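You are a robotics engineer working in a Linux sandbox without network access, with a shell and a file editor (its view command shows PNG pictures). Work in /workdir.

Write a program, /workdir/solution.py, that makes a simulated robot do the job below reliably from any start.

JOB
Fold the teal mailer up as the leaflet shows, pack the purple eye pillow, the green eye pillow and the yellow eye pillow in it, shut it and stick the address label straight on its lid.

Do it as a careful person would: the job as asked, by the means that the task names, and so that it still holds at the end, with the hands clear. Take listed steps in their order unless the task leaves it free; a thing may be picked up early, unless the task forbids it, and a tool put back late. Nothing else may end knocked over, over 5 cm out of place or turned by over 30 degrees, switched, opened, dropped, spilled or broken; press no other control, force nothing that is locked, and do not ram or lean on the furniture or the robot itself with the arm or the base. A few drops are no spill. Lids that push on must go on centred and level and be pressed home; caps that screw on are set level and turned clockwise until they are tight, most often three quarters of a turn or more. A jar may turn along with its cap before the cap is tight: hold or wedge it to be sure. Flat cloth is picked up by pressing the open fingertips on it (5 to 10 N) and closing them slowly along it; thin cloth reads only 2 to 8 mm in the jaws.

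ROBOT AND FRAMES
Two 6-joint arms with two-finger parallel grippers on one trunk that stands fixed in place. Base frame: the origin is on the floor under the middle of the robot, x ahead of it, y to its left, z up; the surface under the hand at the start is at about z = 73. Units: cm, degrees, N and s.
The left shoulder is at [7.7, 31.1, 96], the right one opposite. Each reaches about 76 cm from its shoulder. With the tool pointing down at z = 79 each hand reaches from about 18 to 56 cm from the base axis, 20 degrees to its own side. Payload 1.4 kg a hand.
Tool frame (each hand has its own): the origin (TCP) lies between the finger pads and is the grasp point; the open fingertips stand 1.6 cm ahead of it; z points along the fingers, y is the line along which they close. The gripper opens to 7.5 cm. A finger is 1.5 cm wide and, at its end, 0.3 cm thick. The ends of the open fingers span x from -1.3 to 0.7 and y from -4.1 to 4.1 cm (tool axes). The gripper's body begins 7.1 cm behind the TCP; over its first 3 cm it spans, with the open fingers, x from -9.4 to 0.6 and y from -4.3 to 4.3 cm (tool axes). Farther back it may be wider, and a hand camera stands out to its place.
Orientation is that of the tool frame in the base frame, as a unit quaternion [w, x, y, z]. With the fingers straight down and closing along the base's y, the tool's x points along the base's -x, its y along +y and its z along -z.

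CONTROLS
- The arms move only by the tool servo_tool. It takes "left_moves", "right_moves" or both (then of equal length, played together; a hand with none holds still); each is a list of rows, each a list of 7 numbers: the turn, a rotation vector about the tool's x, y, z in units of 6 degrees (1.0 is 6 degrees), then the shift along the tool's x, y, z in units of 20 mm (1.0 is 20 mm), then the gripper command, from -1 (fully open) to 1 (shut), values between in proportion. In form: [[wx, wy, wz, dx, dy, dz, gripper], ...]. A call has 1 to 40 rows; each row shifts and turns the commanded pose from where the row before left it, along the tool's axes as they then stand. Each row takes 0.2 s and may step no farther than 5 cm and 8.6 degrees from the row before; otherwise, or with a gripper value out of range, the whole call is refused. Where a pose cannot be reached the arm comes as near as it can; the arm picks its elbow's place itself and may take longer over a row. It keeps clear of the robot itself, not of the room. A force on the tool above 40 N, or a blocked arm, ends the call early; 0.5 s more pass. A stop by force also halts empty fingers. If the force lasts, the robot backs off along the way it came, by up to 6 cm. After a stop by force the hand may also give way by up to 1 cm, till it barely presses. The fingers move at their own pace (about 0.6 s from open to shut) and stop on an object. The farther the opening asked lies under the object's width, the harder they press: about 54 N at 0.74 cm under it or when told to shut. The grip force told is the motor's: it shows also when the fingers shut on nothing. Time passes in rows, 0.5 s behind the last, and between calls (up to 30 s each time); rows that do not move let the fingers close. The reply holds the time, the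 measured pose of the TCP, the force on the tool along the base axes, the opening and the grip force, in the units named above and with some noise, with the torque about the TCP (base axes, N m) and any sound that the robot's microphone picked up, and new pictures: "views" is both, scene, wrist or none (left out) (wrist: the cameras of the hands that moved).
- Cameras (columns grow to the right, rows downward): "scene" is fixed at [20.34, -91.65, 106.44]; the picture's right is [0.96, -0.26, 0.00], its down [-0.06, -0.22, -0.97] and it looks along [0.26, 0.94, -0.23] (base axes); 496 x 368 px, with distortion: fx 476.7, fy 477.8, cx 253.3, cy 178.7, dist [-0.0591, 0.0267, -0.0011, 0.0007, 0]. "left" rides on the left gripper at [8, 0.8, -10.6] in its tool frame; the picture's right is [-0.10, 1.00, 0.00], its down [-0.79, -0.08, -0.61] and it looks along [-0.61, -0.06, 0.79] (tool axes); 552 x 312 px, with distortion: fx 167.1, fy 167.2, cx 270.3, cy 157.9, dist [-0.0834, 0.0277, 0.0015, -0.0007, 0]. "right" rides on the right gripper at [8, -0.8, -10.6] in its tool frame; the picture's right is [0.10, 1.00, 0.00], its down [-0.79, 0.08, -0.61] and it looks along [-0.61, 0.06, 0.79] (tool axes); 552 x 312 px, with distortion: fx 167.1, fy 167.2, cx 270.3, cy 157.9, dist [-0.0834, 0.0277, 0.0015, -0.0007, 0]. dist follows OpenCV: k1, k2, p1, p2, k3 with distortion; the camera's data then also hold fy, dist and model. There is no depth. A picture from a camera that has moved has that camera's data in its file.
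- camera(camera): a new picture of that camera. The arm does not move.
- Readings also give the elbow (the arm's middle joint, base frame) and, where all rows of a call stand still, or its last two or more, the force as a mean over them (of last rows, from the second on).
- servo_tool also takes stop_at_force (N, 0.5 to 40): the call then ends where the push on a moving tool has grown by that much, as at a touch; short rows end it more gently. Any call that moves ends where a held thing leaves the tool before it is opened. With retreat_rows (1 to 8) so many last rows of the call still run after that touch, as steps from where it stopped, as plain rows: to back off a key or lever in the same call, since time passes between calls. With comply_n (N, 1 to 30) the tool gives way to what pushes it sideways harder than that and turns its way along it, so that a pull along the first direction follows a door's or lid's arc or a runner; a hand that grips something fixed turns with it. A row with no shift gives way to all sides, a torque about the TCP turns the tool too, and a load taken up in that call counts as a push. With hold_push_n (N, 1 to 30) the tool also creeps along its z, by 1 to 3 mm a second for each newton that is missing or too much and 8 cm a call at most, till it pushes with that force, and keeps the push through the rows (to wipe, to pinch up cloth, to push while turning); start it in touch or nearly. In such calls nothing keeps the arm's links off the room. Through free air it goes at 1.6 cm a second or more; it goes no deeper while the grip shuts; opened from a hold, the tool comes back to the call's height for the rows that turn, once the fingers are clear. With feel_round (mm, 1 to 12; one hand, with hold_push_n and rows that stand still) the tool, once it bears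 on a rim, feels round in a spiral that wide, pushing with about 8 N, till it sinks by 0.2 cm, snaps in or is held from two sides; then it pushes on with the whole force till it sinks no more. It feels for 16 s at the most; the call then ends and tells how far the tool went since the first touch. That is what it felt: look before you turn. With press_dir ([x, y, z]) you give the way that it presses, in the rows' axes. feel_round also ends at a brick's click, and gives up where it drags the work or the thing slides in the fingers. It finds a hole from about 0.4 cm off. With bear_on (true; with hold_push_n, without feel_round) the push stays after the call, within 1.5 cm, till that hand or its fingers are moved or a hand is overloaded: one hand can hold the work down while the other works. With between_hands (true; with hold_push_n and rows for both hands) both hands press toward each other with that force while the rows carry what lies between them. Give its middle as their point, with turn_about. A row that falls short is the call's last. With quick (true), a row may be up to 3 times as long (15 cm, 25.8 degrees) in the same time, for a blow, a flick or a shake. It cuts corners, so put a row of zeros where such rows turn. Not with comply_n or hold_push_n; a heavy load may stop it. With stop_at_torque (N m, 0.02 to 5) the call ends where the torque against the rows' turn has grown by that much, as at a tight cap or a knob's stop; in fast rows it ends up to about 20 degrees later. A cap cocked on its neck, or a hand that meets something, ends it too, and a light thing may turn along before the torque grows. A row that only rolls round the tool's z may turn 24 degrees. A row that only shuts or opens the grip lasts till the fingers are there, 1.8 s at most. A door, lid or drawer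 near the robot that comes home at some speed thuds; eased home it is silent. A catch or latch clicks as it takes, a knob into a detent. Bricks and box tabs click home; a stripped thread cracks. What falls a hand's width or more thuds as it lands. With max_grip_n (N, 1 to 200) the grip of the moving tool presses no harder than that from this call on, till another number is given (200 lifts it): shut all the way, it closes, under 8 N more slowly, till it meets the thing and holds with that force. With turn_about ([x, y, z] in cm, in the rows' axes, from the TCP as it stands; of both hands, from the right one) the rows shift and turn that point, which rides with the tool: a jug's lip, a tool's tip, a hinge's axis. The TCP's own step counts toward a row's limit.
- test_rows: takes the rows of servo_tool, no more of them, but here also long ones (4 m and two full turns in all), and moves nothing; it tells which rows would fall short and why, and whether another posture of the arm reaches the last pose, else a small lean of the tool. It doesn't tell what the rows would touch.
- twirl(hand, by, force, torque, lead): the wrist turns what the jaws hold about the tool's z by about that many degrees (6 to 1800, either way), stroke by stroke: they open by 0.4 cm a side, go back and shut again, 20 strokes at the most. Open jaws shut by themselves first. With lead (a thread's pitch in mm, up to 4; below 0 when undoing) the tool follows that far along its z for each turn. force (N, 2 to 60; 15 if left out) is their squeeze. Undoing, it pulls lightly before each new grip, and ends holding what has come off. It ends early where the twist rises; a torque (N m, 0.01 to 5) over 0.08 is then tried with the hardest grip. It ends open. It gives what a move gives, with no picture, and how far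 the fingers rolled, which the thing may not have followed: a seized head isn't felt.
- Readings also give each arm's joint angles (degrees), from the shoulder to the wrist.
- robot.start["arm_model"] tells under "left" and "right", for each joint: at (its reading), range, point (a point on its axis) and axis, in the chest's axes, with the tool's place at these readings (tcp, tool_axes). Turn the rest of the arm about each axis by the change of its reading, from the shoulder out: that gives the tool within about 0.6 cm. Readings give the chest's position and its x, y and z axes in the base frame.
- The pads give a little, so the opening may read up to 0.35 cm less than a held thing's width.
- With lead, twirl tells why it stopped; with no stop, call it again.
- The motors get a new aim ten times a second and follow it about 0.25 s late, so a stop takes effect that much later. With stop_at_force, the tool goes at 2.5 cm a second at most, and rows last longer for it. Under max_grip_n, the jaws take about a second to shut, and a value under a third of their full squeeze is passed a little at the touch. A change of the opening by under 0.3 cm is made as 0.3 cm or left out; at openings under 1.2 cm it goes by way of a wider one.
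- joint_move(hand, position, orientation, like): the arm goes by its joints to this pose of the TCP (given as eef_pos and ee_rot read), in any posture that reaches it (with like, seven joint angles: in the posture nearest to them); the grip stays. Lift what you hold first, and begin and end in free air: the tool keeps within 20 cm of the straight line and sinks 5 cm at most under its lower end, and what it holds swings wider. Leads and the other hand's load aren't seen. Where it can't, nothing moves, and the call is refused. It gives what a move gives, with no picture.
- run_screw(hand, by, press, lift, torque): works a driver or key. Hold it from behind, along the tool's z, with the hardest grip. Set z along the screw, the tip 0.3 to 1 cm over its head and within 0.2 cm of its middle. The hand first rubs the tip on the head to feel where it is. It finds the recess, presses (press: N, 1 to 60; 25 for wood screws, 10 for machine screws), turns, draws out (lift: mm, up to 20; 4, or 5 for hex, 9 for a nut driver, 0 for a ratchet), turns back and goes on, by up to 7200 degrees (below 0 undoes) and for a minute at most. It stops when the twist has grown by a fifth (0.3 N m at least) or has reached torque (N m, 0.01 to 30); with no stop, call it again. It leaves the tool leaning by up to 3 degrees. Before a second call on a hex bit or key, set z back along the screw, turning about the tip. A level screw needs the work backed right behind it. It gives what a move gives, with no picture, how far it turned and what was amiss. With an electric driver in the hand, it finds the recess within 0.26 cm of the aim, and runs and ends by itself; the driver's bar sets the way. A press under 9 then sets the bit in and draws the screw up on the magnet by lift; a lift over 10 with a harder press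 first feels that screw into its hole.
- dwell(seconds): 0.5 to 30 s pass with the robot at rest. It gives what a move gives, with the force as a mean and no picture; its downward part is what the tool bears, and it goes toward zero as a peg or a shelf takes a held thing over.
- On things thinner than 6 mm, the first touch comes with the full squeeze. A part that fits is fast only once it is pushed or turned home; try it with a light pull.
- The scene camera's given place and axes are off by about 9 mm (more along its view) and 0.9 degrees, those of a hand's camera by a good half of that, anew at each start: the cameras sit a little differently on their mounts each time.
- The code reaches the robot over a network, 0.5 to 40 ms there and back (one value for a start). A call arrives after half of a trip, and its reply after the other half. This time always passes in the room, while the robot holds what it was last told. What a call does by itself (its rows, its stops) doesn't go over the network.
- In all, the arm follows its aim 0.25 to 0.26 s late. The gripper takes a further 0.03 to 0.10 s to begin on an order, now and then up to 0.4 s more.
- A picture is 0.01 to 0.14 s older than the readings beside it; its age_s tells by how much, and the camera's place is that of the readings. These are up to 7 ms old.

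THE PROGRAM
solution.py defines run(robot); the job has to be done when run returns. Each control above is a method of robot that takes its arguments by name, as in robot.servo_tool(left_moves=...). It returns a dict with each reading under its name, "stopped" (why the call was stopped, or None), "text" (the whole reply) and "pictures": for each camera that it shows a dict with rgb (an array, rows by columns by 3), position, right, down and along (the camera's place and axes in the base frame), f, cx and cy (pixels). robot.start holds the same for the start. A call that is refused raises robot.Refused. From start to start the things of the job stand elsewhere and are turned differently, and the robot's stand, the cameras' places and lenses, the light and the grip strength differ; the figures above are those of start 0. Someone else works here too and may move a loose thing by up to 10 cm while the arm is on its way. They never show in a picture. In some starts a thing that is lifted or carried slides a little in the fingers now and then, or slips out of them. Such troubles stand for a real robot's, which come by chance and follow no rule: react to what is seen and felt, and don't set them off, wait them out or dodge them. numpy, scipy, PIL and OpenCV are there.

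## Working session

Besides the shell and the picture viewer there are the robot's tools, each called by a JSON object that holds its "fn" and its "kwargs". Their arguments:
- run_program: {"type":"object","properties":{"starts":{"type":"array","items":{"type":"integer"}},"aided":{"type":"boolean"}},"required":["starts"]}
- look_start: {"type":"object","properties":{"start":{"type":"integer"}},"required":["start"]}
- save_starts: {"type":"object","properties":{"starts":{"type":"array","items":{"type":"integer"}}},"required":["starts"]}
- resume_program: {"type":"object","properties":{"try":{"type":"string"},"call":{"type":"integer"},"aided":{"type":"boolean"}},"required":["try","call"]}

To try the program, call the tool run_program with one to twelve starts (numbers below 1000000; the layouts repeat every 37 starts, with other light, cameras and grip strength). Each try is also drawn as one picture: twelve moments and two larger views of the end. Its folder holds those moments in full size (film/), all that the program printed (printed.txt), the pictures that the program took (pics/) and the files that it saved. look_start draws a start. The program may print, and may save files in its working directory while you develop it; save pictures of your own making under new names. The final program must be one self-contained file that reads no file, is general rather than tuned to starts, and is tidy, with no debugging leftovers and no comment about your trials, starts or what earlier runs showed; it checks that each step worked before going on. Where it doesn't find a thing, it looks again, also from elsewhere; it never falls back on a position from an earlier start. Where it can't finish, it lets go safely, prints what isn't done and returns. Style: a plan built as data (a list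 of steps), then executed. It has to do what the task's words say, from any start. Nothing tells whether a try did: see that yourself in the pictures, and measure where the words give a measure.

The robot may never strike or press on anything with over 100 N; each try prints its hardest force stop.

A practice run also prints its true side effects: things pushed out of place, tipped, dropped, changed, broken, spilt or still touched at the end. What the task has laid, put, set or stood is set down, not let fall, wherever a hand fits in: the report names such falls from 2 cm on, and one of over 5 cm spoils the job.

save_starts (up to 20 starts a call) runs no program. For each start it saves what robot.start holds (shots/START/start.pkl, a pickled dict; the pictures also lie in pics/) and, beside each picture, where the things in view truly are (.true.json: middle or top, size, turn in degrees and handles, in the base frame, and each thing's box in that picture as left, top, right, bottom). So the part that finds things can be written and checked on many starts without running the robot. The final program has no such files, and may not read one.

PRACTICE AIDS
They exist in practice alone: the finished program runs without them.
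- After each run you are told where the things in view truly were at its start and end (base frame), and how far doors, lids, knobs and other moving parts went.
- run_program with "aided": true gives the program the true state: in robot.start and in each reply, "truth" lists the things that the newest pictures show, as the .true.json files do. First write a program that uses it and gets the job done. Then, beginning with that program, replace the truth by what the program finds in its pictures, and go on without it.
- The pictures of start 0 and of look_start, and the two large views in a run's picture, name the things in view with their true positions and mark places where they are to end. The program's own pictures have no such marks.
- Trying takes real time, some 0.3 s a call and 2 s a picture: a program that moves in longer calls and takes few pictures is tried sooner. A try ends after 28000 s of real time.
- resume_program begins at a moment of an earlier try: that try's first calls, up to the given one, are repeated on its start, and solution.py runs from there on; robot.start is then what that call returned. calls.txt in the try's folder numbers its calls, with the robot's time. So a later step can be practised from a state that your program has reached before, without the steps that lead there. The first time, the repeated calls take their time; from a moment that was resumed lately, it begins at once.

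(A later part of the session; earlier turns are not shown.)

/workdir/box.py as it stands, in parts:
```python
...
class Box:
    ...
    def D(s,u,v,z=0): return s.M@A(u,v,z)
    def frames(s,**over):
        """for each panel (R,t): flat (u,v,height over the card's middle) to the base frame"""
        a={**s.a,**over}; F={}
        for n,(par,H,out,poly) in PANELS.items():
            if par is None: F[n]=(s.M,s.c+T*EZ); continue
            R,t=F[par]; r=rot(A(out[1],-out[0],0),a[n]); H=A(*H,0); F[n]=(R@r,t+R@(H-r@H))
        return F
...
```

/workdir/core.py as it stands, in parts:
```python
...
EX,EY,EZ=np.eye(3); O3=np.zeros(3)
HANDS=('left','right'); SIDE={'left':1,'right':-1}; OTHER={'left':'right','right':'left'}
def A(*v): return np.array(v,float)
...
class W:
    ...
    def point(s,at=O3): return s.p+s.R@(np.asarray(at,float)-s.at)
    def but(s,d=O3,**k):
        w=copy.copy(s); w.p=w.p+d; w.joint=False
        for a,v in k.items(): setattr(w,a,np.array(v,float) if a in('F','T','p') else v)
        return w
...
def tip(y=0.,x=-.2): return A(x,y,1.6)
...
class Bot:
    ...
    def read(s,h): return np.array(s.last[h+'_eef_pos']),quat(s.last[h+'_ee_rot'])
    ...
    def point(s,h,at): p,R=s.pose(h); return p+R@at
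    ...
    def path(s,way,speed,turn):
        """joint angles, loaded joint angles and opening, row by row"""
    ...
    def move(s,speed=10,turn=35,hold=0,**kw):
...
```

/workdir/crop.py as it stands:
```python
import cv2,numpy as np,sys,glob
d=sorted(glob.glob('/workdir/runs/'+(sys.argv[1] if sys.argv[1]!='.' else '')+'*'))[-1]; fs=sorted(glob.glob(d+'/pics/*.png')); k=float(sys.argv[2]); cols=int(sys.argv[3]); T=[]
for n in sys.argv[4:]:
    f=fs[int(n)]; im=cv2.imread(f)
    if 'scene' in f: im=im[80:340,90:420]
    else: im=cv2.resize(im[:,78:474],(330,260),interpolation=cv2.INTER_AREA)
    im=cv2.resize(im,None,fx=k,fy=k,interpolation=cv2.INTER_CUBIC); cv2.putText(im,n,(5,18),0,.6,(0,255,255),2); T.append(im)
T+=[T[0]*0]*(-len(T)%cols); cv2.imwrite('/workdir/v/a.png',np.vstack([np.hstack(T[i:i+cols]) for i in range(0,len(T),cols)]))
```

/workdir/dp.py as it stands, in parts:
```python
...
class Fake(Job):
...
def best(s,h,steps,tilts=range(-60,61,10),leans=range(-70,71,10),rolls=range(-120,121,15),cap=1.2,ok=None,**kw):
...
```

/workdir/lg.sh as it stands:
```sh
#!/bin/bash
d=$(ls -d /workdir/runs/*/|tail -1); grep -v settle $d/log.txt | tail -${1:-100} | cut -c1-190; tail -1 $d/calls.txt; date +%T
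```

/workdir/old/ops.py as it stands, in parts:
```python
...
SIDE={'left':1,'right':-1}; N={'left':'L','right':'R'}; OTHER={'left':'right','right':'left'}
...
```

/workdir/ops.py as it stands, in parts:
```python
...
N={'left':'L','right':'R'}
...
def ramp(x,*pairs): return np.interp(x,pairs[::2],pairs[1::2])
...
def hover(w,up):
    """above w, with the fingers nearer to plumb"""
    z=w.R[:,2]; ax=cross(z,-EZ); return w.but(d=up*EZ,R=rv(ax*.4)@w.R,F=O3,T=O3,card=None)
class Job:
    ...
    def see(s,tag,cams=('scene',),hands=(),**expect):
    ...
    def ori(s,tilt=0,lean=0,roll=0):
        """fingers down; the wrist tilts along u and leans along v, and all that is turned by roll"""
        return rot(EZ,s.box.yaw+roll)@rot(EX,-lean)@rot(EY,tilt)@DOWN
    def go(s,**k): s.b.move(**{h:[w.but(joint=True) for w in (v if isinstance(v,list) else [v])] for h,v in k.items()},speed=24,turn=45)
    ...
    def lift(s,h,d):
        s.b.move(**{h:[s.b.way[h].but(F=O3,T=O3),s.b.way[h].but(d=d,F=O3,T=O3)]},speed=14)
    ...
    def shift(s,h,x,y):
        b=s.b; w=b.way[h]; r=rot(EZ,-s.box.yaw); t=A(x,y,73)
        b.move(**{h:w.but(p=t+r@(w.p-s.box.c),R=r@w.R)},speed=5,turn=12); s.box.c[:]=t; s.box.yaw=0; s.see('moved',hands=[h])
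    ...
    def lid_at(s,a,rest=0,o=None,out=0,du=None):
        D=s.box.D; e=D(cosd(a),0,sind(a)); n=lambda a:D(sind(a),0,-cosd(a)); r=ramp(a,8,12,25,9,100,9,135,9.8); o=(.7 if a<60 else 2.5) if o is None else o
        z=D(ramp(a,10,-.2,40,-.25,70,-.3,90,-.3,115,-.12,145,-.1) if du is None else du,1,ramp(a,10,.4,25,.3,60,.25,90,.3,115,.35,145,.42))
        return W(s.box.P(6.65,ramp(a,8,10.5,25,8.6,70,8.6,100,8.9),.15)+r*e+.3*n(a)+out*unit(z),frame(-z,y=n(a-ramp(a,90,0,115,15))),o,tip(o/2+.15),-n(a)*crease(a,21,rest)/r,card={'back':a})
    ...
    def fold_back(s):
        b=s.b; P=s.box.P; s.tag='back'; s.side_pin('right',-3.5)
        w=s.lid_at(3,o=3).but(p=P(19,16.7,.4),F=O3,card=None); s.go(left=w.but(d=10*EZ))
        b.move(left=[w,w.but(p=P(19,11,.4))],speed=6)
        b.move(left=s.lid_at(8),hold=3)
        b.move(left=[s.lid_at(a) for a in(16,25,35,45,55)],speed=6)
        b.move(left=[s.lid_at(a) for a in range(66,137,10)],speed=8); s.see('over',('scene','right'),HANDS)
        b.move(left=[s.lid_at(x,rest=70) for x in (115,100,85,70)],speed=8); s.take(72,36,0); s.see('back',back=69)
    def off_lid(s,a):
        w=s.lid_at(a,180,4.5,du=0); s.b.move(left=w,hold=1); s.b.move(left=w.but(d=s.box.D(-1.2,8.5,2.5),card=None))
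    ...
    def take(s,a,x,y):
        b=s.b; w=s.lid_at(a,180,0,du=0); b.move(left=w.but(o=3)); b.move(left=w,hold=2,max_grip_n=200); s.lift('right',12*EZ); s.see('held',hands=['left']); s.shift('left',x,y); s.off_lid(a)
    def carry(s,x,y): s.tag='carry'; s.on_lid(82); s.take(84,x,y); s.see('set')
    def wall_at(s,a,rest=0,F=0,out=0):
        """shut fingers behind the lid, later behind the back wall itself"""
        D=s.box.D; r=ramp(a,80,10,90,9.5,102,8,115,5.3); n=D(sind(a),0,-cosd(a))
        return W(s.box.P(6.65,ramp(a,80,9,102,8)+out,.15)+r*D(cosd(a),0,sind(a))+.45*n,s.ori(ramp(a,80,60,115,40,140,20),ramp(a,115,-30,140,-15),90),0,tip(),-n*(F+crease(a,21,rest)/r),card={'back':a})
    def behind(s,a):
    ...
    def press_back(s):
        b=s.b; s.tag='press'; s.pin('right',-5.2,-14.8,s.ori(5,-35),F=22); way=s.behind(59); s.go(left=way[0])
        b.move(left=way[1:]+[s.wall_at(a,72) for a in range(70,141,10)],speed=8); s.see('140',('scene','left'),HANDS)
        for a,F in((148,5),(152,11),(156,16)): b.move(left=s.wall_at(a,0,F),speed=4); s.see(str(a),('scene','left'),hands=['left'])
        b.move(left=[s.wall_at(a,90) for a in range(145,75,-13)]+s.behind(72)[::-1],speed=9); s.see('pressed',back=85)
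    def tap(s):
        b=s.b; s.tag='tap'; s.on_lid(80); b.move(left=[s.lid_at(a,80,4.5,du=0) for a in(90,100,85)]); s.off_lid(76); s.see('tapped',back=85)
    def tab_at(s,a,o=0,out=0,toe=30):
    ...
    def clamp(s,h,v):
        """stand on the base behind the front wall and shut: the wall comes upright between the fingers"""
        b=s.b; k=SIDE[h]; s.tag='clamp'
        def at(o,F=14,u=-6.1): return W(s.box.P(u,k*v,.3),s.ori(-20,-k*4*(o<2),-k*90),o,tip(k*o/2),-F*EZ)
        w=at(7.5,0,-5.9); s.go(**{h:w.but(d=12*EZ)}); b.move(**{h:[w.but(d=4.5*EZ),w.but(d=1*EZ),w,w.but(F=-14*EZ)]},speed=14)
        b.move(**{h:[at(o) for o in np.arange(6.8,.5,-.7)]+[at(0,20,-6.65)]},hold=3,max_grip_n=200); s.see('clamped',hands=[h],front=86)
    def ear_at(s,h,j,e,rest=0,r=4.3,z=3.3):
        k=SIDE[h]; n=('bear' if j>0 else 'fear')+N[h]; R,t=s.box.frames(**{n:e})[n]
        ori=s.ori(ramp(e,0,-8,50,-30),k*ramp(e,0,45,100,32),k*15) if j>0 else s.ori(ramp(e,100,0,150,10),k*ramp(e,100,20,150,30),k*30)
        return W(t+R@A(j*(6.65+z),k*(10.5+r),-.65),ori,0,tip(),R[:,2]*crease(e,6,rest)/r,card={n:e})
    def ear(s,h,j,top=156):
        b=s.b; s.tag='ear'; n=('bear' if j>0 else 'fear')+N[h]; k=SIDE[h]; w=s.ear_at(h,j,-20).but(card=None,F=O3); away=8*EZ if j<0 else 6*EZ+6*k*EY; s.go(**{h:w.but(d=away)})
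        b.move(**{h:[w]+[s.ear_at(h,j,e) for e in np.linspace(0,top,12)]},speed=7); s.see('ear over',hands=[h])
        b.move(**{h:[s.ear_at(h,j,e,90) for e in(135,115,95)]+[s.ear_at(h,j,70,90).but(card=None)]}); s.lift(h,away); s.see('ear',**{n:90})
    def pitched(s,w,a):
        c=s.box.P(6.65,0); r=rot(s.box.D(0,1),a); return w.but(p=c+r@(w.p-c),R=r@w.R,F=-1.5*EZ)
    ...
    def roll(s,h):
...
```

```bash
cd /workdir; python3 - <<'E'
s=open('ops.py').read()
s=s.replace("s.ori(ramp(a,80,60,115,40,140,20),ramp(a,115,-30,140,-15),90)","s.ori(ramp(a,80,62,115,40,140,20),ramp(a,80,-2,115,-15,140,-10),ramp(a,80,75,140,62))")
s=s.replace("range(66,137,10)],speed=8); s.see('over',('scene','right'),HANDS)","range(66,147,10)],speed=8); s.see('over',('scene',),HANDS)")
s=s.replace("speed=8); s.take(72,36,0); s.see('back',back=69)","speed=8); s.off_lid(68); s.lift('right',12*EZ); s.see('back',back=69)")
i=s.index("    def off_lid(s"); j=s.index("    def wall_at(")
s=s[:i]+'''    def round_lid(s,a):
        """open fingers on either side of the lid, and clear of its wing"""
        w=s.lid_at(a,180,0,du=0); w=w.but(o=6,at=tip(1.1),card=None); return [w.but(d=s.box.D(0,8,2.4)),w]
    def off_lid(s,a): far,w=s.round_lid(a); s.b.move(left=w,hold=1); s.b.move(left=far)
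    def on_lid(s,a): far,w=s.round_lid(a); s.go(left=far); s.b.move(left=w)
    def carry(s,x,y):
        b=s.b; s.tag='carry'; s.on_lid(83); w=s.lid_at(83,180,0,du=0); b.move(left=w.but(o=2.5,at=tip(.9))); b.move(left=w,hold=2,max_grip_n=200); s.lift('right',12*EZ); s.see('held',hands=['left']); s.shift('left',x,y); s.off_lid(83); s.see('set')
'''+s[j:]
s=s.replace("s.on_lid(80); b.move(left=[s.lid_at(a,80,4.5,du=0) for a in(90,100,85)]); s.off_lid(76);","s.on_lid(80); b.move(left=[s.lid_at(a,80,6,du=0) for a in(90,100,85)]); s.off_lid(84);")
open('ops.py','w').write(s)
E
python3 mock.py 30 032_start30 38
```

```text
back left [56. 18. 73.] {} pillow2:finger=-0.8 table:plate=-0.2
back left [55. 12. 75.] {'back': 8} pillow2:plate=-0.3 table:plate=-0.0
back left [43. 11. 82.] {'back': 96} wingL:plate=-0.2
over left [42. 11. 82.] {'back': 100} wingL:plate=-0.1
press left [49. 19. 81.] {} q4=-2.3
press left [49. 11. 81.] {} q4=-1.0
156 left [47. 19. 83.] {} q4=-0.5
carry left [45. 19. 84.] {} q4=-0.1
held left [49.  9. 82.] {'back': 83} wingL:plate=-0.4
dry run: 77 calls 176 s
```

```bash
cd /workdir; sed -i 's/ramp(a,80,-2,115,-15,140,-10)/ramp(a,60,12,75,5,115,-15,140,-10)/' ops.py; python3 mock.py 30 032_start30 38 | tail -n +5
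```

```text
held left [49.  9. 82.] {'back': 83} wingL:plate=-0.4
dry run: 77 calls 175 s
```

{"fn": "resume_program", "kwargs": {"try": "032_start30", "call": 38, "aided": true}}

```text
start 30: the program ran to its end; ended at 233 s after 98 calls; force stops 0; side effects: order box is still touched; order box front is still touched; picture: runs/050_start30/film.png
truly, at the start (base frame, cm): teal mailer middle [36.7, -0.6, 73.1], turned -88.0 degrees; eye pillow middle [27.8, 32.5, 73.9], turned 168.0 degrees; teal mailer inside top [37.1, -0.6, 73.3], turned -88.0 degrees; eye pillow middle [40.8, 34.3, 73.9], turned -74.0 degrees; eye pillow middle [60.6, 27.5, 73.9], turned 162.0 degrees; address label middle [46.6, -32.0, 80.5], turned -115.0 degrees; foam insert middle [36.7, 53.5, 75.3], turned -89.0 degrees; teal mailer front wall middle [26.8, -1.0, 73.1], turned to 0.0 degrees (shut 90.0, open 0.0); teal mailer right front ear middle [27.5, -14.5, 73.1], turned to -0.0 degrees (shut 90.0, open 0.0); gift tray middle [36.7, 72.0, 75.1], turned -90.0 degrees; teal mailer right outer wall middle [37.3, -14.7, 73.1], turned to 0.0 degrees (shut 90.0, open 0.0); teal mailer left front ear middle [26.3, 12.4, 73.1], turned to -0.0 degrees (shut 90.0, open 0.0); teal mailer right wall top middle [37.4, -18.3, 73.1], turned to 0.0 degrees (shut 90.0, open 0.0); teal mailer left outer wall middle [36.1, 13.5, 73.1], turned to 0.0 degrees (shut 90.0, open 0.0); teal mailer back wall middle [46.6, -0.2, 73.1], turned to -0.0 degrees (shut 90.0, open 0.0); teal mailer right inner wall middle [37.6, -21.8, 73.1], turned to 0.0 degrees (shut 90.0, open 0.0)
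truly, at the end (base frame, cm): teal mailer middle [40.2, -0.2, 73.2], turned -92.0 degrees; eye pillow middle [27.8, 32.5, 73.9], turned 168.0 degrees; teal mailer inside top [40.6, -0.2, 73.3], turned -92.0 degrees; eye pillow middle [40.8, 34.3, 73.9], turned -74.0 degrees; eye pillow middle [61.1, 22.6, 73.9], turned 163.0 degrees; address label middle [46.6, -32.0, 80.5], turned -115.0 degrees; teal mailer right front ear middle [32.7, -13.4, 76.3], turned to 0.7 degrees (shut 90.0, open 0.0); teal mailer front wall middle [33.2, 0.1, 76.4], turned to 84.4 degrees (shut 90.0, open 0.0); teal mailer right outer wall middle [39.6, -14.3, 73.2], turned to 0.6 degrees (shut 90.0, open 0.0); teal mailer left lid wing middle [53.7, 11.4, 84.6], turned to 10.1 degrees (shut 90.0, open 0.0); teal mailer left back ear middle [49.3, 12.9, 75.6], turned to -7.2 degrees (shut 90.0, open 0.0); teal mailer right wall top middle [39.5, -17.8, 73.2], turned to 0.5 degrees (shut 90.0, open 0.0); teal mailer left wall top middle [40.9, 17.5, 73.2], turned to -0.1 degrees (shut 90.0, open 0.0); teal mailer left inner wall middle [41.0, 21.0, 73.2], turned to -0.2 degrees (shut 90.0, open 0.0); teal mailer right inner wall middle [39.4, -21.0, 74.8], turned to 28.2 degrees (shut 90.0, open 0.0); teal mailer left outer wall middle [40.7, 13.9, 73.2], turned to 0.1 degrees (shut 90.0, open 0.0)
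truly, parts that move: teal mailer front wall turns from 90 (shut) to 0 (open) degrees: 0 at the start, 0 to 85 on the way, 84.4 at the end; teal mailer right front ear turns from 90 (shut) to 0 (open) degrees: -0 at the start, -0 to 3.1 on the way, 0.7 at the end; teal mailer right outer wall turns from 90 (shut) to 0 (open) degrees: 0 at the start, -0.1 to 3.5 on the way, 0.6 at the end; teal mailer left front ear turns from 90 (shut) to 0 (open) degrees: -0 at the start, -0 to 171.5 on the way, 87.6 at the end; teal mailer right wall top turns from 90 (shut) to 0 (open) degrees: 0 at the start, 0 to 1.1 on the way, 0.5 at the end; teal mailer left outer wall turns from 90 (shut) to 0 (open) degrees: 0 at the start, 0 to 0.3 on the way, 0.1 at the end; teal mailer back wall turns from 90 (shut) to 0 (open) degrees: -0 at the start, -0.1 to 147.9 on the way, 58.9 at the end; teal mailer right inner wall turns from 90 (shut) to 0 (open) degrees: 0 at the start, 0 to 29.1 on the way, 28.2 at the end
```

```bash
cd /workdir; ./lg.sh 70
```

```text
resumed True
[over] t=81.9 n=1 [36.6, 1.9, 73.1] -89.0 0 lbe=-1 llwg=13 rbe=-1 rfe=1 rlwg=-22
     left err [1.46 0.88 0.25] [ 1.4 -2.8  2.5] push [-1.6 -6.4 -6.2] o 2.51 1.8 q [  8.  27. 155. -39.  30. -92.]
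     right err [-0.36 -0.05 -0.46] [-0.7  1.7 -0.3] push [  0.2  -0.1 -19.2] o 0.0 42.2 q [ 18.  40. 140. -33.  51.  33.]
[back] t=91.8 n=2 [36.5, 1.9, 73.1] -89.0 0 lbe=-1 llwg=17 rbe=-1 rfe=1 riw=29
[140] t=108.4 n=4 [36.5, 1.9, 73.2] -89.0 0 bw=138 lbe=-4 llwg=18 rbe=-4 rfe=1 riw=29 rlwg=-7
     left err [-1.14  0.08  0.6 ] [-0.1  2.4 -0.1] push [-2.2 -0.8 -6.2] o 0.0 42.8 q [17. 47. 90. 56. 72. 82.]
     right err [-0.12 -0.32 -0.41] [-1.   0.1  0.3] push [ -0.2  -0.1 -21.7] o 0.0 42.2 q [ 13.  39. 123.  17.  58.   8.]
[148] t=109.3 n=6 [36.5, 1.9, 73.1] -89.0 0 bw=142 lbe=-9 llwg=18 rbe=-9 rfe=1 riw=29 rlwg=-7
     left err [-1.01  0.12  0.73] [ 0.3  2.2 -0.2] push [ -4.8  -1.2 -11.8] o 0.0 42.9 q [18. 47. 92. 55. 72. 83.]
[152] t=110.4 n=8 [36.5, 1.9, 73.1] -89.0 0 bw=145 lbe=-17 llwg=18 rbe=-17 rfe=1 riw=29 rlwg=-7
     left err [-1.35  0.2   0.54] [ 0.5  2.7 -0.4] push [ -7.   -1.  -16.8] o 0.0 43.0 q [18. 47. 93. 54. 72. 83.]
[156] t=111.3 n=10 [36.5, 1.9, 73.1] -89.0 0 bw=148 lbe=-24 llwg=18 l=1 rbe=-24 rfe=1 riw=29 rlwg=-7
     left err [-1.39  0.24  0.45] [ 0.8  2.9 -0.5] push [ -8.4  -0.9 -21.9] o 0.0 42.9 q [18. 47. 93. 53. 72. 83.]
[pressed] t=116.1 n=11 [36.5, 1.9, 73.2] -89.0 0 lbe=-10 llwg=18 rbe=-10 rfe=1 riw=29
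[held] t=130.5 n=12 [36.5, 1.9, 73.2] -89.0 0 bw=83 lbe=-10 llwg=3 rfe=1 riw=29 rlwg=-7
     left err [-0.11  0.11  0.17] [-0.1 -0.2  0.1] push [ 0.9 -1.4 -1.4] o 0.23 55.8 q [  4.  37. 114.  10.  18. -63.]
[moved] t=132.1 n=13 [40.0, 0.0, 73.2] -90.0 0 bw=81 lbe=-10 llwg=3 l=2 rfe=1 riw=29
     left err [-0.26 -0.06  0.05] [-0.1  1.   0.1] push [ 0.8 -1.1 -1. ] o 0.23 55.8 q [  6.  44. 101.  12.  18. -58.]
[set] t=135.0 n=14 [40.0, 0.0, 73.1] -90.0 0 lbe=-10 llwg=11 rfe=1 riw=29 rlwg=-7
  pinch 6.51 6.02 [-0.2  -0.24 -0.03]
  slipped
[again] t=150.6 n=15 [40.1, -0.1, 73.1] -90.0 0 bw=79 lbe=-10 llwg=11 riw=29
  pinch 5.89 6.02 [0.11 0.12 0.01]
[prised] t=167.5 n=16 [40.1, -0.1, 73.1] -90.0 0 bw=78 lbe=-10 lfe=13 llwg=11 riw=29
[tab] t=179.8 n=17 [40.1, -0.1, 73.1] -90.0 0 bw=78 lfe=30 rbe=-10
     left err [-0.14  0.1   0.04] [ 0.3 -0.1  0. ] push [ 0.3 -2.3 -0.8] o 0.25 19.2 q [  4.  42. 138.  -9.  31.  10.]
     right err [-0.79 -0.27 -0.63] [-1.   1.8  0.1] push [ -0.2   0.2 -23.9] o 0.0 42.3 q [ 29.  37. 123.  -9.  82.  33.]
[raised] t=186.7 n=18 [40.2, -0.1, 73.1] -90.0 0 bw=78 fw=64 lfe=31 rbe=-10
     left err [ 0.44  0.33 -0.22] [ 0.  -3.  -0.8] push [ 3.7 -2.6  0.9] o 0.28 14.7 q [  4.  44. 118.  27.  43.  51.]
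     right err [-0.75 -0.24 -0.61] [-0.8  1.8 -0. ] push [ -0.3   0.1 -23.8] o 0.0 42.7 q [ 28.  37. 123.  -9.  82.  33.]
[let go] t=189.8 n=19 [40.2, -0.1, 73.1] -90.0 0 bw=78 fw=34 lfe=18 rbe=-10
[clamped] t=204.7 n=20 [39.9, 0.0, 73.1] -91.0 0 bw=76 fw=85 lfe=18 rbe=-10 riw=28
     right err [-0.75 -0.25 -0.09] [-0.8  1.6 -0.1] push [  1.1  -0.  -21.7] o 0.28 17.3 q [ 39.  30. 125.  10.  78. -53.]
[ear over] t=210.4 n=21 [39.9, 0.0, 73.2] -91.0 0 fw=85 lbe=-10 lfe=172 riw=28
     left err [-0.71  0.07 -0.05] [-0.1  1.4 -0.3] push [-1.1 -2.7 -2.4] o 0.0 43.3 q [ 21.  30. 127.   4.  63.  55.]
[ear] t=213.1 n=22 [39.9, 0.0, 73.2] -91.0 0 fw=85 lfe=88 llwg=11 rbe=-10 riw=28
[ear over] t=219.6 n=23 [40.1, -0.1, 73.2] -92.0 0 bw=65 fw=84 lbe=-10 lfe=88 llwg=11
     left err [ 0.91 -0.29  0.93] [-1.  -2.   0.3] push [ 3.1 -2.5 -3.7] o 0.0 43.1 q [ 27.  29. 131. -28.  89.  53.]
[ear] t=222.6 n=24 [40.1, -0.1, 73.2] -92.0 0 fw=84 lbe=-10 llwg=11 riw=28
[tapped] t=232.9 n=25 [40.2, -0.2, 73.2] -92.0 0 fw=84 lbe=-7 llwg=10 riw=28
136 232.9 s camera
21:56:18
```

```bash
cd /workdir; python3 crop.py . 1 3 20 21 22 23 24 25
```

```text
(no output)
```

View /workdir/v/a.png

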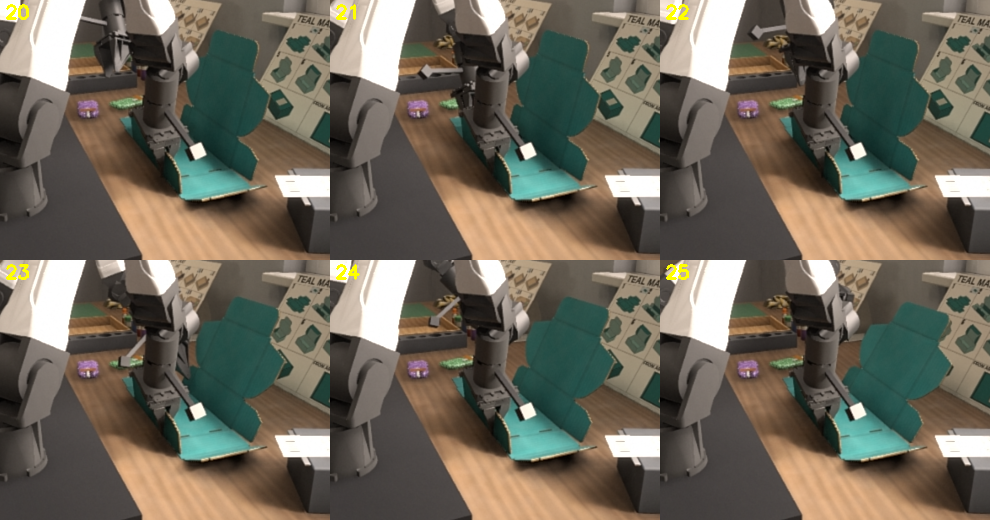

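```bash
cd /workdir; cat > /tmp/d2.py <<'E'
import sys; sys.path.insert(0,'/workdir')
from dp import *
for x in (40.5,38):
    s=Fake(x,0,wingL=10,innerR=29,innerL=0,front=86,back=75,fearL=88); P=s.box.P; D=s.box.D
    pin=W(P(-6.65,-7.5,.3),s.ori(-20,0,90),.3,tip())
    def ear(j,e,z,r=4.3,card=None):
        n=('bear' if j>0 else 'fear')+'L'; R,t=s.box.frames(**{n:e})[n]
        return t+R@A(j*(6.65+z),10.5+r,-.65),0,tip(),{n:e if card is None else card}
    best(s,'left',[ear(1,-20,2.8,9,-12),ear(1,-25,2.8,4.6,-12)]+[ear(1,e,2.8,4.4) for e in(10,40,70,100,130,165)],other=pin,tilts=range(-50,71,10))
E
python3 /tmp/d2.py; grep -n "camera" runs/050_start30/calls.txt | sed -n '20,23p'
```

```text
{'bearL': -12} [-30  40  15] 
{'bearL': -12} [-30  40  15] fing=0.9
{'bearL': 10} [-30  30  15] 
{'bearL': 40} [-30  30  15] 
{'bearL': 70} [-20  30  15] fing=1.1
{'bearL': 100} [-20  20  15] 
{'bearL': 130} [-20  20  15] 
{'bearL': 165} [-30  10  15] card=1.0
{'bearL': -12} [-30  40  15] 
{'bearL': -12} [-30  40  15] fing=0.9
{'bearL': 10} [-30  30  15] 
{'bearL': 40} [-30  30  15] 
{'bearL': 70} [-20  30  15] fing=1.1
{'bearL': 100} [-20  20  15] 
{'bearL': 130} [-20  20  15] 
{'bearL': 165} [-30  10  15] card=1.0
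88:88 150.7 s camera
100:100 167.5 s camera
106:106 179.8 s camera
109:109 186.7 s camera
```

```bash
cd /workdir; cat > /tmp/d2.py <<'E'
import sys; sys.path.insert(0,'/workdir')
from dp import *
for x in (40.5,):
    s=Fake(x,0,wingL=10,innerR=29,innerL=0,front=86,back=75,fearL=88); P=s.box.P; D=s.box.D
    pin=W(P(-6.65,-7.5,.3),s.ori(-20,0,90),.3,tip())
    def ear(j,e,z,r=4.3,card=None):
        n=('bear' if j>0 else 'fear')+'L'; R,t=s.box.frames(**{n:e})[n]
        return t+R@A(j*(6.65+z),10.5+r,-.65),0,tip(),{n:e if card is None else card}
    ok=lambda R,c:(R[:,:,2]@s.box.frames(**c)['bearL'][0][:,2])>-.05
    best(s,'left',[ear(1,-20,3.2,9,-12),ear(1,-25,3.2,4.6,-12)]+[ear(1,e,3.2,4.4) for e in(10,40,70,100,130,165)],other=pin,tilts=range(-50,71,10),ok=ok)
E
python3 /tmp/d2.py; awk '$2>212 && $2<214' runs/050_start30/calls.txt
```

```text
{'bearL': -12} [ 10 -20 105] 
{'bearL': -12} [ 30 -20  90] 
{'bearL': 10} [30  0 75] card=1.1
{'bearL': 40} [30 10 75] 
{'bearL': 70} [20 20 75] 
{'bearL': 100} [10 20 75] 
{'bearL': 130} [10 20 75] 
{'bearL': 165} [20 30 90] 
123 213.1 s servo_tool
124 213.1 s camera
```

```bash
cd /workdir; python3 - <<'E'
s=open('ops.py').read()
s=s.replace("ori=s.ori(ramp(e,0,-8,50,-30),k*ramp(e,0,45,100,32),k*15) if j>0","ori=s.ori(ramp(e,-20,8,10,0,60,-25,100,-30),k*ramp(e,0,50,100,32,165,22),k*ramp(e,20,0,60,15)) if j>0")
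i=s.index("    def ear(s,h,j"); j=s.index("    def pitched(")
s=s[:i]+'''    def ear(s,h,j):
        b=s.b; s.tag='ear'; n=('bear' if j>0 else 'fear')+N[h]; k=SIDE[h]; top=165 if j>0 else 152
        w=s.ear_at(h,j,-26).but(card=None,F=O3); far=w.but(d=s.box.D(0,k*4.5,1.5) if j>0 else 5*EZ); s.go(**{h:hover(far,7 if j>0 else 3)})
        b.move(**{h:[far,w]+[s.ear_at(h,j,e) for e in np.linspace(-10,top,13)]},speed=7); s.see('ear over',hands=[h])
        b.move(**{h:[s.ear_at(h,j,e,90) for e in(135,115,95)]+[s.ear_at(h,j,70,90).but(card=None)]}); s.lift(h,s.box.D(-1,k*3,8)); s.see('ear',**{n:88})
'''+s[j:]
s=s.replace("s.off_lid(84); s.see('tapped',back=85)","s.off_lid(79); s.see('tapped',back=80)").replace("s.tag='tap'; s.on_lid(80)","s.tag='tap'; s.on_lid(73)").replace("s.lid_at(a,80,6,du=0) for a in(90,100,85)","s.lid_at(a,75,6,du=0) for a in(88,100,85)")
s=s.replace("s.on_lid(83); w=s.lid_at(83,180,0,du=0)","s.on_lid(80); w=s.lid_at(81,180,0,du=0)").replace("s.off_lid(83)","s.off_lid(80)").replace("s.see('pressed',back=85)","s.see('pressed',back=80)")
open('ops.py','w').write(s)
E
cat > solution.py <<'E'
import sys; sys.path.insert(0,'/workdir')
from ops import *
def run(robot):
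    s=Job(robot); s.box.a['back']=76; s.ear('left',1); s.tap(); s.roll('left')
E
python3 mock.py 30 050_start30 124
```

```text
dry run: 22 calls 45 s
```

{"fn": "resume_program", "kwargs": {"try": "050_start30", "call": 124, "aided": true}}

```text
start 30: the program ran to its end; ended at 259 s after 35 calls; force stops 0; side effects: order box is still touched; order box front is still touched; picture: runs/051_start30/film.png
truly, at the start (base frame, cm): teal mailer middle [36.7, -0.6, 73.1], turned -88.0 degrees; eye pillow middle [27.8, 32.5, 73.9], turned 168.0 degrees; teal mailer inside top [37.1, -0.6, 73.3], turned -88.0 degrees; eye pillow middle [40.8, 34.3, 73.9], turned -74.0 degrees; eye pillow middle [60.6, 27.5, 73.9], turned 162.0 degrees; address label middle [46.6, -32.0, 80.5], turned -115.0 degrees; foam insert middle [36.7, 53.5, 75.3], turned -89.0 degrees; teal mailer front wall middle [26.8, -1.0, 73.1], turned to 0.0 degrees (shut 90.0, open 0.0); teal mailer right front ear middle [27.5, -14.5, 73.1], turned to -0.0 degrees (shut 90.0, open 0.0); gift tray middle [36.7, 72.0, 75.1], turned -90.0 degrees; teal mailer right outer wall middle [37.3, -14.7, 73.1], turned to 0.0 degrees (shut 90.0, open 0.0); teal mailer left front ear middle [26.3, 12.4, 73.1], turned to -0.0 degrees (shut 90.0, open 0.0); teal mailer right wall top middle [37.4, -18.3, 73.1], turned to 0.0 degrees (shut 90.0, open 0.0); teal mailer left outer wall middle [36.1, 13.5, 73.1], turned to 0.0 degrees (shut 90.0, open 0.0); teal mailer back wall middle [46.6, -0.2, 73.1], turned to -0.0 degrees (shut 90.0, open 0.0); teal mailer right inner wall middle [37.6, -21.8, 73.1], turned to 0.0 degrees (shut 90.0, open 0.0)
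truly, at the end (base frame, cm): teal mailer middle [41.4, -0.3, 73.2], turned -93.0 degrees; eye pillow middle [27.8, 32.5, 73.9], turned 168.0 degrees; teal mailer inside top [41.8, -0.3, 73.3], turned -93.0 degrees; eye pillow middle [40.8, 34.3, 73.9], turned -74.0 degrees; eye pillow middle [61.1, 22.6, 73.9], turned 163.0 degrees; address label middle [46.6, -32.0, 80.5], turned -115.0 degrees; teal mailer right front ear middle [33.6, -13.3, 76.2], turned to 0.7 degrees (shut 90.0, open 0.0); teal mailer left inner wall middle [42.1, 12.1, 80.6], turned to 58.8 degrees (shut 90.0, open 0.0); teal mailer front wall middle [34.3, 0.1, 76.3], turned to 82.4 degrees (shut 90.0, open 0.0); teal mailer right outer wall middle [40.6, -14.4, 73.2], turned to 0.8 degrees (shut 90.0, open 0.0); teal mailer left wall top middle [42.3, 14.7, 78.5], turned to 37.1 degrees (shut 90.0, open 0.0); teal mailer left front ear middle [37.9, 10.6, 76.6], turned to 87.4 degrees (shut 90.0, open 0.0); teal mailer right wall top middle [40.4, -17.9, 73.2], turned to 0.5 degrees (shut 90.0, open 0.0); teal mailer left outer wall middle [42.1, 12.6, 75.7], turned to 50.2 degrees (shut 90.0, open 0.0); teal mailer right inner wall middle [40.2, -21.0, 74.8], turned to 28.2 degrees (shut 90.0, open 0.0); teal mailer right back ear middle [49.2, -14.2, 75.6], turned to -7.1 degrees (shut 90.0, open 0.0)
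truly, parts that move: teal mailer front wall turns from 90 (shut) to 0 (open) degrees: 0 at the start, 0 to 85.1 on the way, 82.4 at the end; teal mailer right front ear turns from 90 (shut) to 0 (open) degrees: -0 at the start, -0 to 3.1 on the way, 0.7 at the end; teal mailer right outer wall turns from 90 (shut) to 0 (open) degrees: 0 at the start, -0.1 to 3.5 on the way, 0.8 at the end; teal mailer left front ear turns from 90 (shut) to 0 (open) degrees: -0 at the start, -0 to 171.5 on the way, 87.4 at the end; teal mailer right wall top turns from 90 (shut) to 0 (open) degrees: 0 at the start, 0 to 1.1 on the way, 0.5 at the end; teal mailer left outer wall turns from 90 (shut) to 0 (open) degrees: 0 at the start, 0 to 93 on the way, 50.2 at the end; teal mailer back wall turns from 90 (shut) to 0 (open) degrees: -0 at the start, -0.1 to 147.9 on the way, 76.6 at the end; teal mailer right inner wall turns from 90 (shut) to 0 (open) degrees: 0 at the start, 0 to 29.1 on the way, 28.2 at the end
```

```bash
cd /workdir; ./lg.sh 70
```

```text
resumed True
[ear over] t=222.2 n=1 [40.0, -0.1, 73.1] -91.0 0 bw=77 fw=85 lbe=-10 lfe=88 llwg=11
     left err [ 1.07 -0.25  1.03] [-0.9 -2.7  0.5] push [ 3. -2. -4.] o 0.0 43.4 q [ 30.  30. 122. -14.  98.  51.]
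[ear] t=225.4 n=2 [40.0, -0.1, 73.2] -91.0 0 fw=85 lbe=-10 lfe=88 llwg=11 riw=28
[tapped] t=235.8 n=3 [40.0, -0.1, 73.2] -91.0 0 fw=85 lbe=-10 llwg=13 riw=28
[under] t=244.2 n=4 [40.7, 0.0, 74.6] -91.0 13 fw=85 lfe=88 rbe=-9 riw=28
     left err [-0.18  0.27 -0.03] [0.4 0.1 0.3] push [ 1.4 -2.7 -1.7] o 0.0 42.6 q [-16.  38. 135.  -8.  39.   2.]
     right err [ 0.18 -0.05 -0.09] [-0.5 -0.6  0.1] push [-0.2  0.1 -1.4] o 0.25 16.5 q [ 34.  34. 108.  34.  70. -57.]
[up] t=249.0 n=5 [41.3, -0.2, 73.2] -93.0 0 fw=82 lbe=-15 lfe=88 liw=10 low=74 lwt=12 riw=28
     left err [-0.11  0.18 -0.03] [0.3 0.  0.2] push [ 1.2 -4.3 -2.3] o 7.5 0.0 q [  1.  21. 138. -11.  45.  26.]
[160] t=250.8 n=6 [41.4, -0.3, 73.2] -93.0 0 fw=82 lbe=-10 lfe=110 liw=13 low=93 lwt=28 riw=28
     left err [0.07 0.22 0.25] [-0.1 -0.1  0.3] push [ 1.4 -4.  -3.8] o 7.5 0.0 q [ 12.  23. 133. -10.  58.  30.]
[level] t=251.8 n=7 [41.4, -0.3, 73.2] -93.0 0 fw=82 lbe=-9 lfe=115 liw=12 low=93 lwt=58 riw=28
     left err [-0.02  0.43  0.29] [0.6 0.1 0.5] push [ 1.7 -5.  -6.6] o 5.29 0.5 q [ 18.  22. 130.  -4.  68.  31.]
[205] t=252.7 n=8 [41.4, -0.3, 73.1] -93.0 0 fw=82 lbe=-8 lfe=110 liw=15 low=93 lwt=75 riw=28
     left err [0.02 0.09 1.19] [-1.6  0.4 -0. ] push [  3.9  -7.  -13.6] o 4.3 0.1 q [ 23.  22. 125.   4.  79.  30.]
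[234] t=253.7 n=9 [41.4, -0.3, 73.1] -93.0 0 fw=82 lbe=-7 lfe=109 liw=34 low=93 lwt=65 riw=28
     left err [ 0.02 -0.84  2.48] [-3.3 -0.3 -0.7] push [  6.4  -6.2 -19.3] o 2.76 3.9 q [ 29.  23. 119.  12.  90.  31.]
[258] t=254.6 n=10 [41.4, -0.3, 73.1] -93.0 0 fw=82 lbe=-7 lfe=92 liw=101 low=90 lwt=61 riw=28
     left err [ 0.29 -0.44  1.5 ] [-1.2 -1.  -0.3] push [  3.3  -2.8 -10.8] o 1.61 3.6 q [ 33.  28. 115.  16. 100.  31.]
[shut] t=256.0 n=11 [41.4, -0.3, 73.1] -93.0 0 fw=83 lbe=-7 lfe=90 liw=114 low=90 lwt=64 riw=28
     left err [ 0.36 -0.16  1.89] [-0.5 -1.3 -0.5] push [  4.8  -2.  -14.1] o 0.87 33.3 q [ 33.  28. 116.  15. 100.  31.]
[rolled] t=258.6 n=13 [41.4, -0.3, 73.2] -93.0 0 fw=82 lfe=87 liw=59 low=50 lwt=37 rbe=-7 riw=28
159 258.6 s camera
22:26:02
```

```bash
cd /workdir; cat > solution.py <<'E'
import sys; sys.path.insert(0,'/workdir')
from ops import *
def run(robot):
    s=Job(robot); b=s.b; s.box.a['back']=76; h='left'; j=1
    w=s.ear_at(h,j,-26).but(card=None,F=O3); far=w.but(d=s.box.D(0,4.5,1.5)); s.go(left=hover(far,7)); b.move(left=far); s.see('far',('left',),[h])
    b.move(left=w); s.see('w',('left',),[h])
    for e in (0,20,45,70): b.move(left=s.ear_at(h,j,e)); s.see(str(e),('left',),[h])
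E
```

```text
(no output)
```

{"fn": "resume_program", "kwargs": {"try": "050_start30", "call": 124, "aided": true}}

```text
start 30: the program ran to its end; ended at 223 s after 13 calls; force stops 0; side effects: order box is still touched; order box front is still touched; picture: runs/052_start30/film.png
truly, at the start (base frame, cm): teal mailer middle [36.7, -0.6, 73.1], turned -88.0 degrees; eye pillow middle [27.8, 32.5, 73.9], turned 168.0 degrees; teal mailer inside top [37.1, -0.6, 73.3], turned -88.0 degrees; eye pillow middle [40.8, 34.3, 73.9], turned -74.0 degrees; eye pillow middle [60.6, 27.5, 73.9], turned 162.0 degrees; address label middle [46.6, -32.0, 80.5], turned -115.0 degrees; foam insert middle [36.7, 53.5, 75.3], turned -89.0 degrees; teal mailer front wall middle [26.8, -1.0, 73.1], turned to 0.0 degrees (shut 90.0, open 0.0); teal mailer right front ear middle [27.5, -14.5, 73.1], turned to -0.0 degrees (shut 90.0, open 0.0); gift tray middle [36.7, 72.0, 75.1], turned -90.0 degrees; teal mailer right outer wall middle [37.3, -14.7, 73.1], turned to 0.0 degrees (shut 90.0, open 0.0); teal mailer left front ear middle [26.3, 12.4, 73.1], turned to -0.0 degrees (shut 90.0, open 0.0); teal mailer right wall top middle [37.4, -18.3, 73.1], turned to 0.0 degrees (shut 90.0, open 0.0); teal mailer left outer wall middle [36.1, 13.5, 73.1], turned to 0.0 degrees (shut 90.0, open 0.0); teal mailer back wall middle [46.6, -0.2, 73.1], turned to -0.0 degrees (shut 90.0, open 0.0); teal mailer right inner wall middle [37.6, -21.8, 73.1], turned to 0.0 degrees (shut 90.0, open 0.0)
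truly, at the end (base frame, cm): teal mailer middle [40.2, -0.3, 73.2], turned -93.0 degrees; eye pillow middle [27.8, 32.5, 73.9], turned 168.0 degrees; teal mailer inside top [40.6, -0.3, 73.3], turned -93.0 degrees; eye pillow middle [40.8, 34.3, 73.9], turned -74.0 degrees; eye pillow middle [61.1, 22.6, 73.9], turned 163.0 degrees; address label middle [46.6, -32.0, 80.5], turned -115.0 degrees; teal mailer right front ear middle [32.7, -13.4, 76.3], turned to 0.8 degrees (shut 90.0, open 0.0); teal mailer left back ear middle [48.0, 12.8, 76.3], turned to 12.9 degrees (shut 90.0, open 0.0); teal mailer left outer wall middle [40.9, 13.8, 73.2], turned to 0.1 degrees (shut 90.0, open 0.0); teal mailer left front ear middle [36.7, 10.5, 76.6], turned to 87.7 degrees (shut 90.0, open 0.0); teal mailer left wall top middle [41.1, 17.4, 73.2], turned to -0.1 degrees (shut 90.0, open 0.0); teal mailer front wall middle [33.2, 0.1, 76.4], turned to 84.3 degrees (shut 90.0, open 0.0); teal mailer right outer wall middle [39.5, -14.3, 73.2], turned to 0.6 degrees (shut 90.0, open 0.0); teal mailer left inner wall middle [41.2, 20.9, 73.2], turned to -0.2 degrees (shut 90.0, open 0.0); teal mailer left lid wing middle [51.8, 11.3, 85.5], turned to 10.8 degrees (shut 90.0, open 0.0); teal mailer right wall top middle [39.4, -17.9, 73.2], turned to 0.5 degrees (shut 90.0, open 0.0)
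truly, parts that move: teal mailer front wall turns from 90 (shut) to 0 (open) degrees: 0 at the start, 0 to 85 on the way, 84.3 at the end; teal mailer right front ear turns from 90 (shut) to 0 (open) degrees: -0 at the start, -0 to 0.8 on the way, 0.8 at the end; teal mailer right outer wall turns from 90 (shut) to 0 (open) degrees: 0 at the start, 0 to 0.6 on the way, 0.6 at the end; teal mailer left front ear turns from 90 (shut) to 0 (open) degrees: -0 at the start, -0 to 87.7 on the way, 87.7 at the end; teal mailer right wall top turns from 90 (shut) to 0 (open) degrees: 0 at the start, 0 to 0.5 on the way, 0.5 at the end; teal mailer left outer wall turns from 90 (shut) to 0 (open) degrees: 0 at the start, 0 to 0.1 on the way, 0.1 at the end; teal mailer back wall turns from 90 (shut) to 0 (open) degrees: -0 at the start, -0 to 76.4 on the way, 76.4 at the end; teal mailer right inner wall turns from 90 (shut) to 0 (open) degrees: 0 at the start, 0 to 28.3 on the way, 28.3 at the end
```

```bash
cd /workdir; ./lg.sh 70; python3 crop.py . 1 3 1 2 3 4 5 6
```

```text
resumed True
[far] t=216.7 n=1 [39.9, 0.0, 73.2] -91.0 0 fw=85 lbe=-10 llwg=11 riw=28
     left err [0.02 0.14 0.23] [-0.2 -0.3 -0. ] push [-0.  -0.4 -0.7] o 0.0 43.4 q [ -3.  75.  44.  75.  42. -12.]
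[w] t=217.8 n=2 [40.0, -0.1, 73.1] -92.0 0 fw=85 lbe=-18 llwg=11 riw=28
     left err [0.76 1.46 0.09] [ 0.5 -1.5  1.1] push [-0.7 -4.8 -1.5] o 0.0 42.8 q [ 1. 74. 50. 64. 42. -4.]
[0] t=218.9 n=3 [40.0, -0.1, 73.1] -92.0 0 fw=85 lbe=-4 llwg=11 riw=28
     left err [ 0.65  1.43 -0.22] [ 1.6 -1.8  0.6] push [-0.5 -3.7 -0.4] o 0.0 43.2 q [ 1. 63. 70. 48. 42. -1.]
[20] t=220.1 n=4 [40.0, -0.1, 73.2] -92.0 0 fw=85 lbe=12 lfe=88 llwg=11
     left err [ 0.17  1.43 -0.44] [2.4 0.1 0.9] push [ 0.1 -4.9 -0.9] o 0.0 42.6 q [ 1. 51. 92. 28. 47.  8.]
[45] t=221.8 n=5 [40.2, -0.3, 73.2] -93.0 0 fw=84 lbe=13 lfe=88 llwg=11
     left err [-0.67 -0.07 -0.37] [ 0.3  1.2 -0.3] push [-0.1 -0.3  1.1] o 0.0 42.6 q [  7.  34. 125. -12.  58.  33.]
[70] t=222.9 n=6 [40.2, -0.3, 73.2] -93.0 0 fw=84 lbe=13 lfe=88 llwg=11
     left err [-0.49 -0.43  0.13] [-0.9  0.9 -0.9] push [ 0.6 -0.7 -0.6] o 0.0 43.3 q [ 14.  28. 136. -28.  72.  45.]
137 222.9 s camera
22:30:40
```

View /workdir/v/a.png

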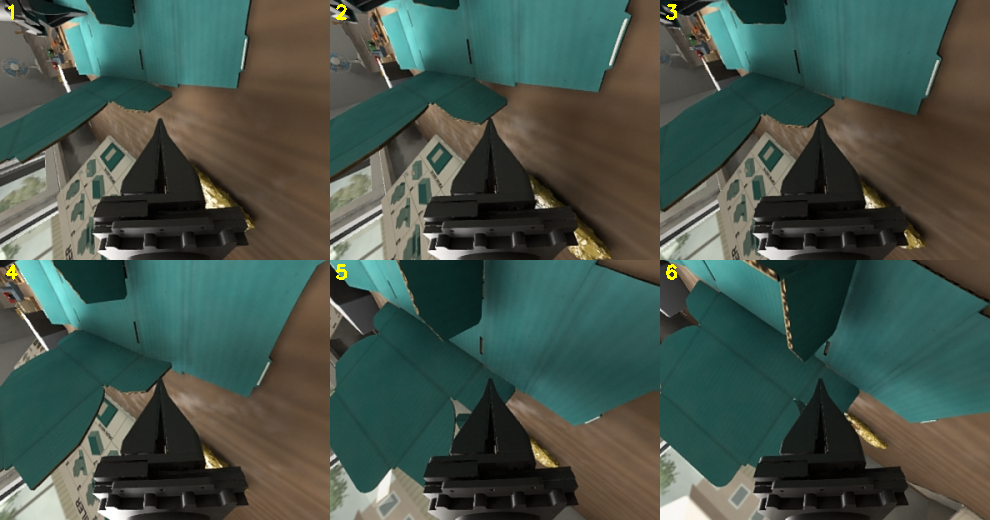

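```bash
cd /workdir; python3 - <<'E'
s=open('ops.py').read()
s=s.replace("k*(10.5+r),-.65),ori","k*(10.5+r),ramp(e,-26,-1.7,0,-1.15,60,-.7)),ori")
s=s.replace("np.arange(6.8,.5,-.7)]+[at(0,20,-6.65)]},hold=3,max_grip_n=200); s.see('clamped',hands=[h],front=86)","np.linspace(6.8,1.9,8)]+[at(0,20,-6.65)]},hold=4,max_grip_n=200); s.accept(h); s.see('clamped',hands=[h],front=86)")
s=s.replace("-k*4*(o<2)","-k*2*(o<1)")
s=s.replace("    def pitched(","    def accept(s,h): b=s.b; w=b.way[h]; d=b.point(h,w.at)-w.p; b.move(**{h:w.but(d=d*A(1,1,0))})\n    def pitched(")
open('ops.py','w').write(s)
E
cat > solution.py <<'E'
import sys; sys.path.insert(0,'/workdir')
from ops import *
def run(robot):
    s=Job(robot); b=s.b; s.box.a['back']=76; w=b.way['right'].but(R=s.ori(-20,2,90))
    b.move(right=w.but(o=2),hold=1); b.move(right=w,hold=4); s.accept('right'); s.see('re',hands=['right'])
    s.ear('left',1); s.tap(); s.roll('left')
E
python3 mock.py 30 050_start30 124
```

```text
ear left [51. 18. 84.] {} wingL:finger=-0.1
dry run: 25 calls 48 s
```

{"fn": "resume_program", "kwargs": {"try": "050_start30", "call": 124, "aided": true}}

```text
start 30: the program ran to its end; ended at 264 s after 39 calls; force stops 0; side effects: order box is still touched; order box front is still touched; picture: runs/053_start30/film.png
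truly, at the start (base frame, cm): teal mailer middle [36.7, -0.6, 73.1], turned -88.0 degrees; eye pillow middle [27.8, 32.5, 73.9], turned 168.0 degrees; teal mailer inside top [37.1, -0.6, 73.3], turned -88.0 degrees; eye pillow middle [40.8, 34.3, 73.9], turned -74.0 degrees; eye pillow middle [60.6, 27.5, 73.9], turned 162.0 degrees; address label middle [46.6, -32.0, 80.5], turned -115.0 degrees; foam insert middle [36.7, 53.5, 75.3], turned -89.0 degrees; teal mailer front wall middle [26.8, -1.0, 73.1], turned to 0.0 degrees (shut 90.0, open 0.0); teal mailer right front ear middle [27.5, -14.5, 73.1], turned to -0.0 degrees (shut 90.0, open 0.0); gift tray middle [36.7, 72.0, 75.1], turned -90.0 degrees; teal mailer right outer wall middle [37.3, -14.7, 73.1], turned to 0.0 degrees (shut 90.0, open 0.0); teal mailer left front ear middle [26.3, 12.4, 73.1], turned to -0.0 degrees (shut 90.0, open 0.0); teal mailer right wall top middle [37.4, -18.3, 73.1], turned to 0.0 degrees (shut 90.0, open 0.0); teal mailer left outer wall middle [36.1, 13.5, 73.1], turned to 0.0 degrees (shut 90.0, open 0.0); teal mailer back wall middle [46.6, -0.2, 73.1], turned to -0.0 degrees (shut 90.0, open 0.0); teal mailer right inner wall middle [37.6, -21.8, 73.1], turned to 0.0 degrees (shut 90.0, open 0.0)
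truly, at the end (base frame, cm): teal mailer middle [40.9, -0.3, 73.2], turned -92.0 degrees; eye pillow middle [27.8, 32.5, 73.9], turned 168.0 degrees; teal mailer inside top [41.3, -0.3, 73.3], turned -92.0 degrees; eye pillow middle [40.8, 34.3, 73.9], turned -74.0 degrees; eye pillow middle [61.1, 22.6, 73.9], turned 163.0 degrees; address label middle [46.6, -32.0, 80.5], turned -115.0 degrees; teal mailer right front ear middle [33.4, -13.5, 76.3], turned to 0.7 degrees (shut 90.0, open 0.0); teal mailer left inner wall middle [41.4, 12.6, 81.2], turned to 58.1 degrees (shut 90.0, open 0.0); teal mailer front wall middle [33.9, -0.1, 76.4], turned to 84.7 degrees (shut 90.0, open 0.0); teal mailer right outer wall middle [40.3, -14.4, 73.2], turned to 0.6 degrees (shut 90.0, open 0.0); teal mailer left front ear middle [37.4, 10.4, 76.6], turned to 87.7 degrees (shut 90.0, open 0.0); teal mailer left outer wall middle [41.4, 12.6, 75.7], turned to 50.8 degrees (shut 90.0, open 0.0); teal mailer right wall top middle [40.2, -18.0, 73.2], turned to 0.5 degrees (shut 90.0, open 0.0); teal mailer left back ear middle [45.8, 10.6, 76.9], turned to 77.7 degrees (shut 90.0, open 0.0); teal mailer left lid wing middle [50.4, 11.4, 86.1], turned to 11.6 degrees (shut 90.0, open 0.0); teal mailer right inner wall middle [40.0, -21.1, 74.8], turned to 28.2 degrees (shut 90.0, open 0.0)
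truly, parts that move: teal mailer front wall turns from 90 (shut) to 0 (open) degrees: 0 at the start, 0 to 87.9 on the way, 84.7 at the end; teal mailer right front ear turns from 90 (shut) to 0 (open) degrees: -0 at the start, -0 to 0.8 on the way, 0.7 at the end; teal mailer right outer wall turns from 90 (shut) to 0 (open) degrees: 0 at the start, 0 to 0.7 on the way, 0.6 at the end; teal mailer left front ear turns from 90 (shut) to 0 (open) degrees: -0 at the start, -0 to 132.9 on the way, 87.7 at the end; teal mailer right wall top turns from 90 (shut) to 0 (open) degrees: 0 at the start, 0 to 0.5 on the way, 0.5 at the end; teal mailer left outer wall turns from 90 (shut) to 0 (open) degrees: 0 at the start, 0 to 92.8 on the way, 50.8 at the end; teal mailer back wall turns from 90 (shut) to 0 (open) degrees: -0 at the start, -0 to 85.8 on the way, 77.3 at the end; teal mailer right inner wall turns from 90 (shut) to 0 (open) degrees: 0 at the start, 0 to 28.3 on the way, 28.2 at the end
```

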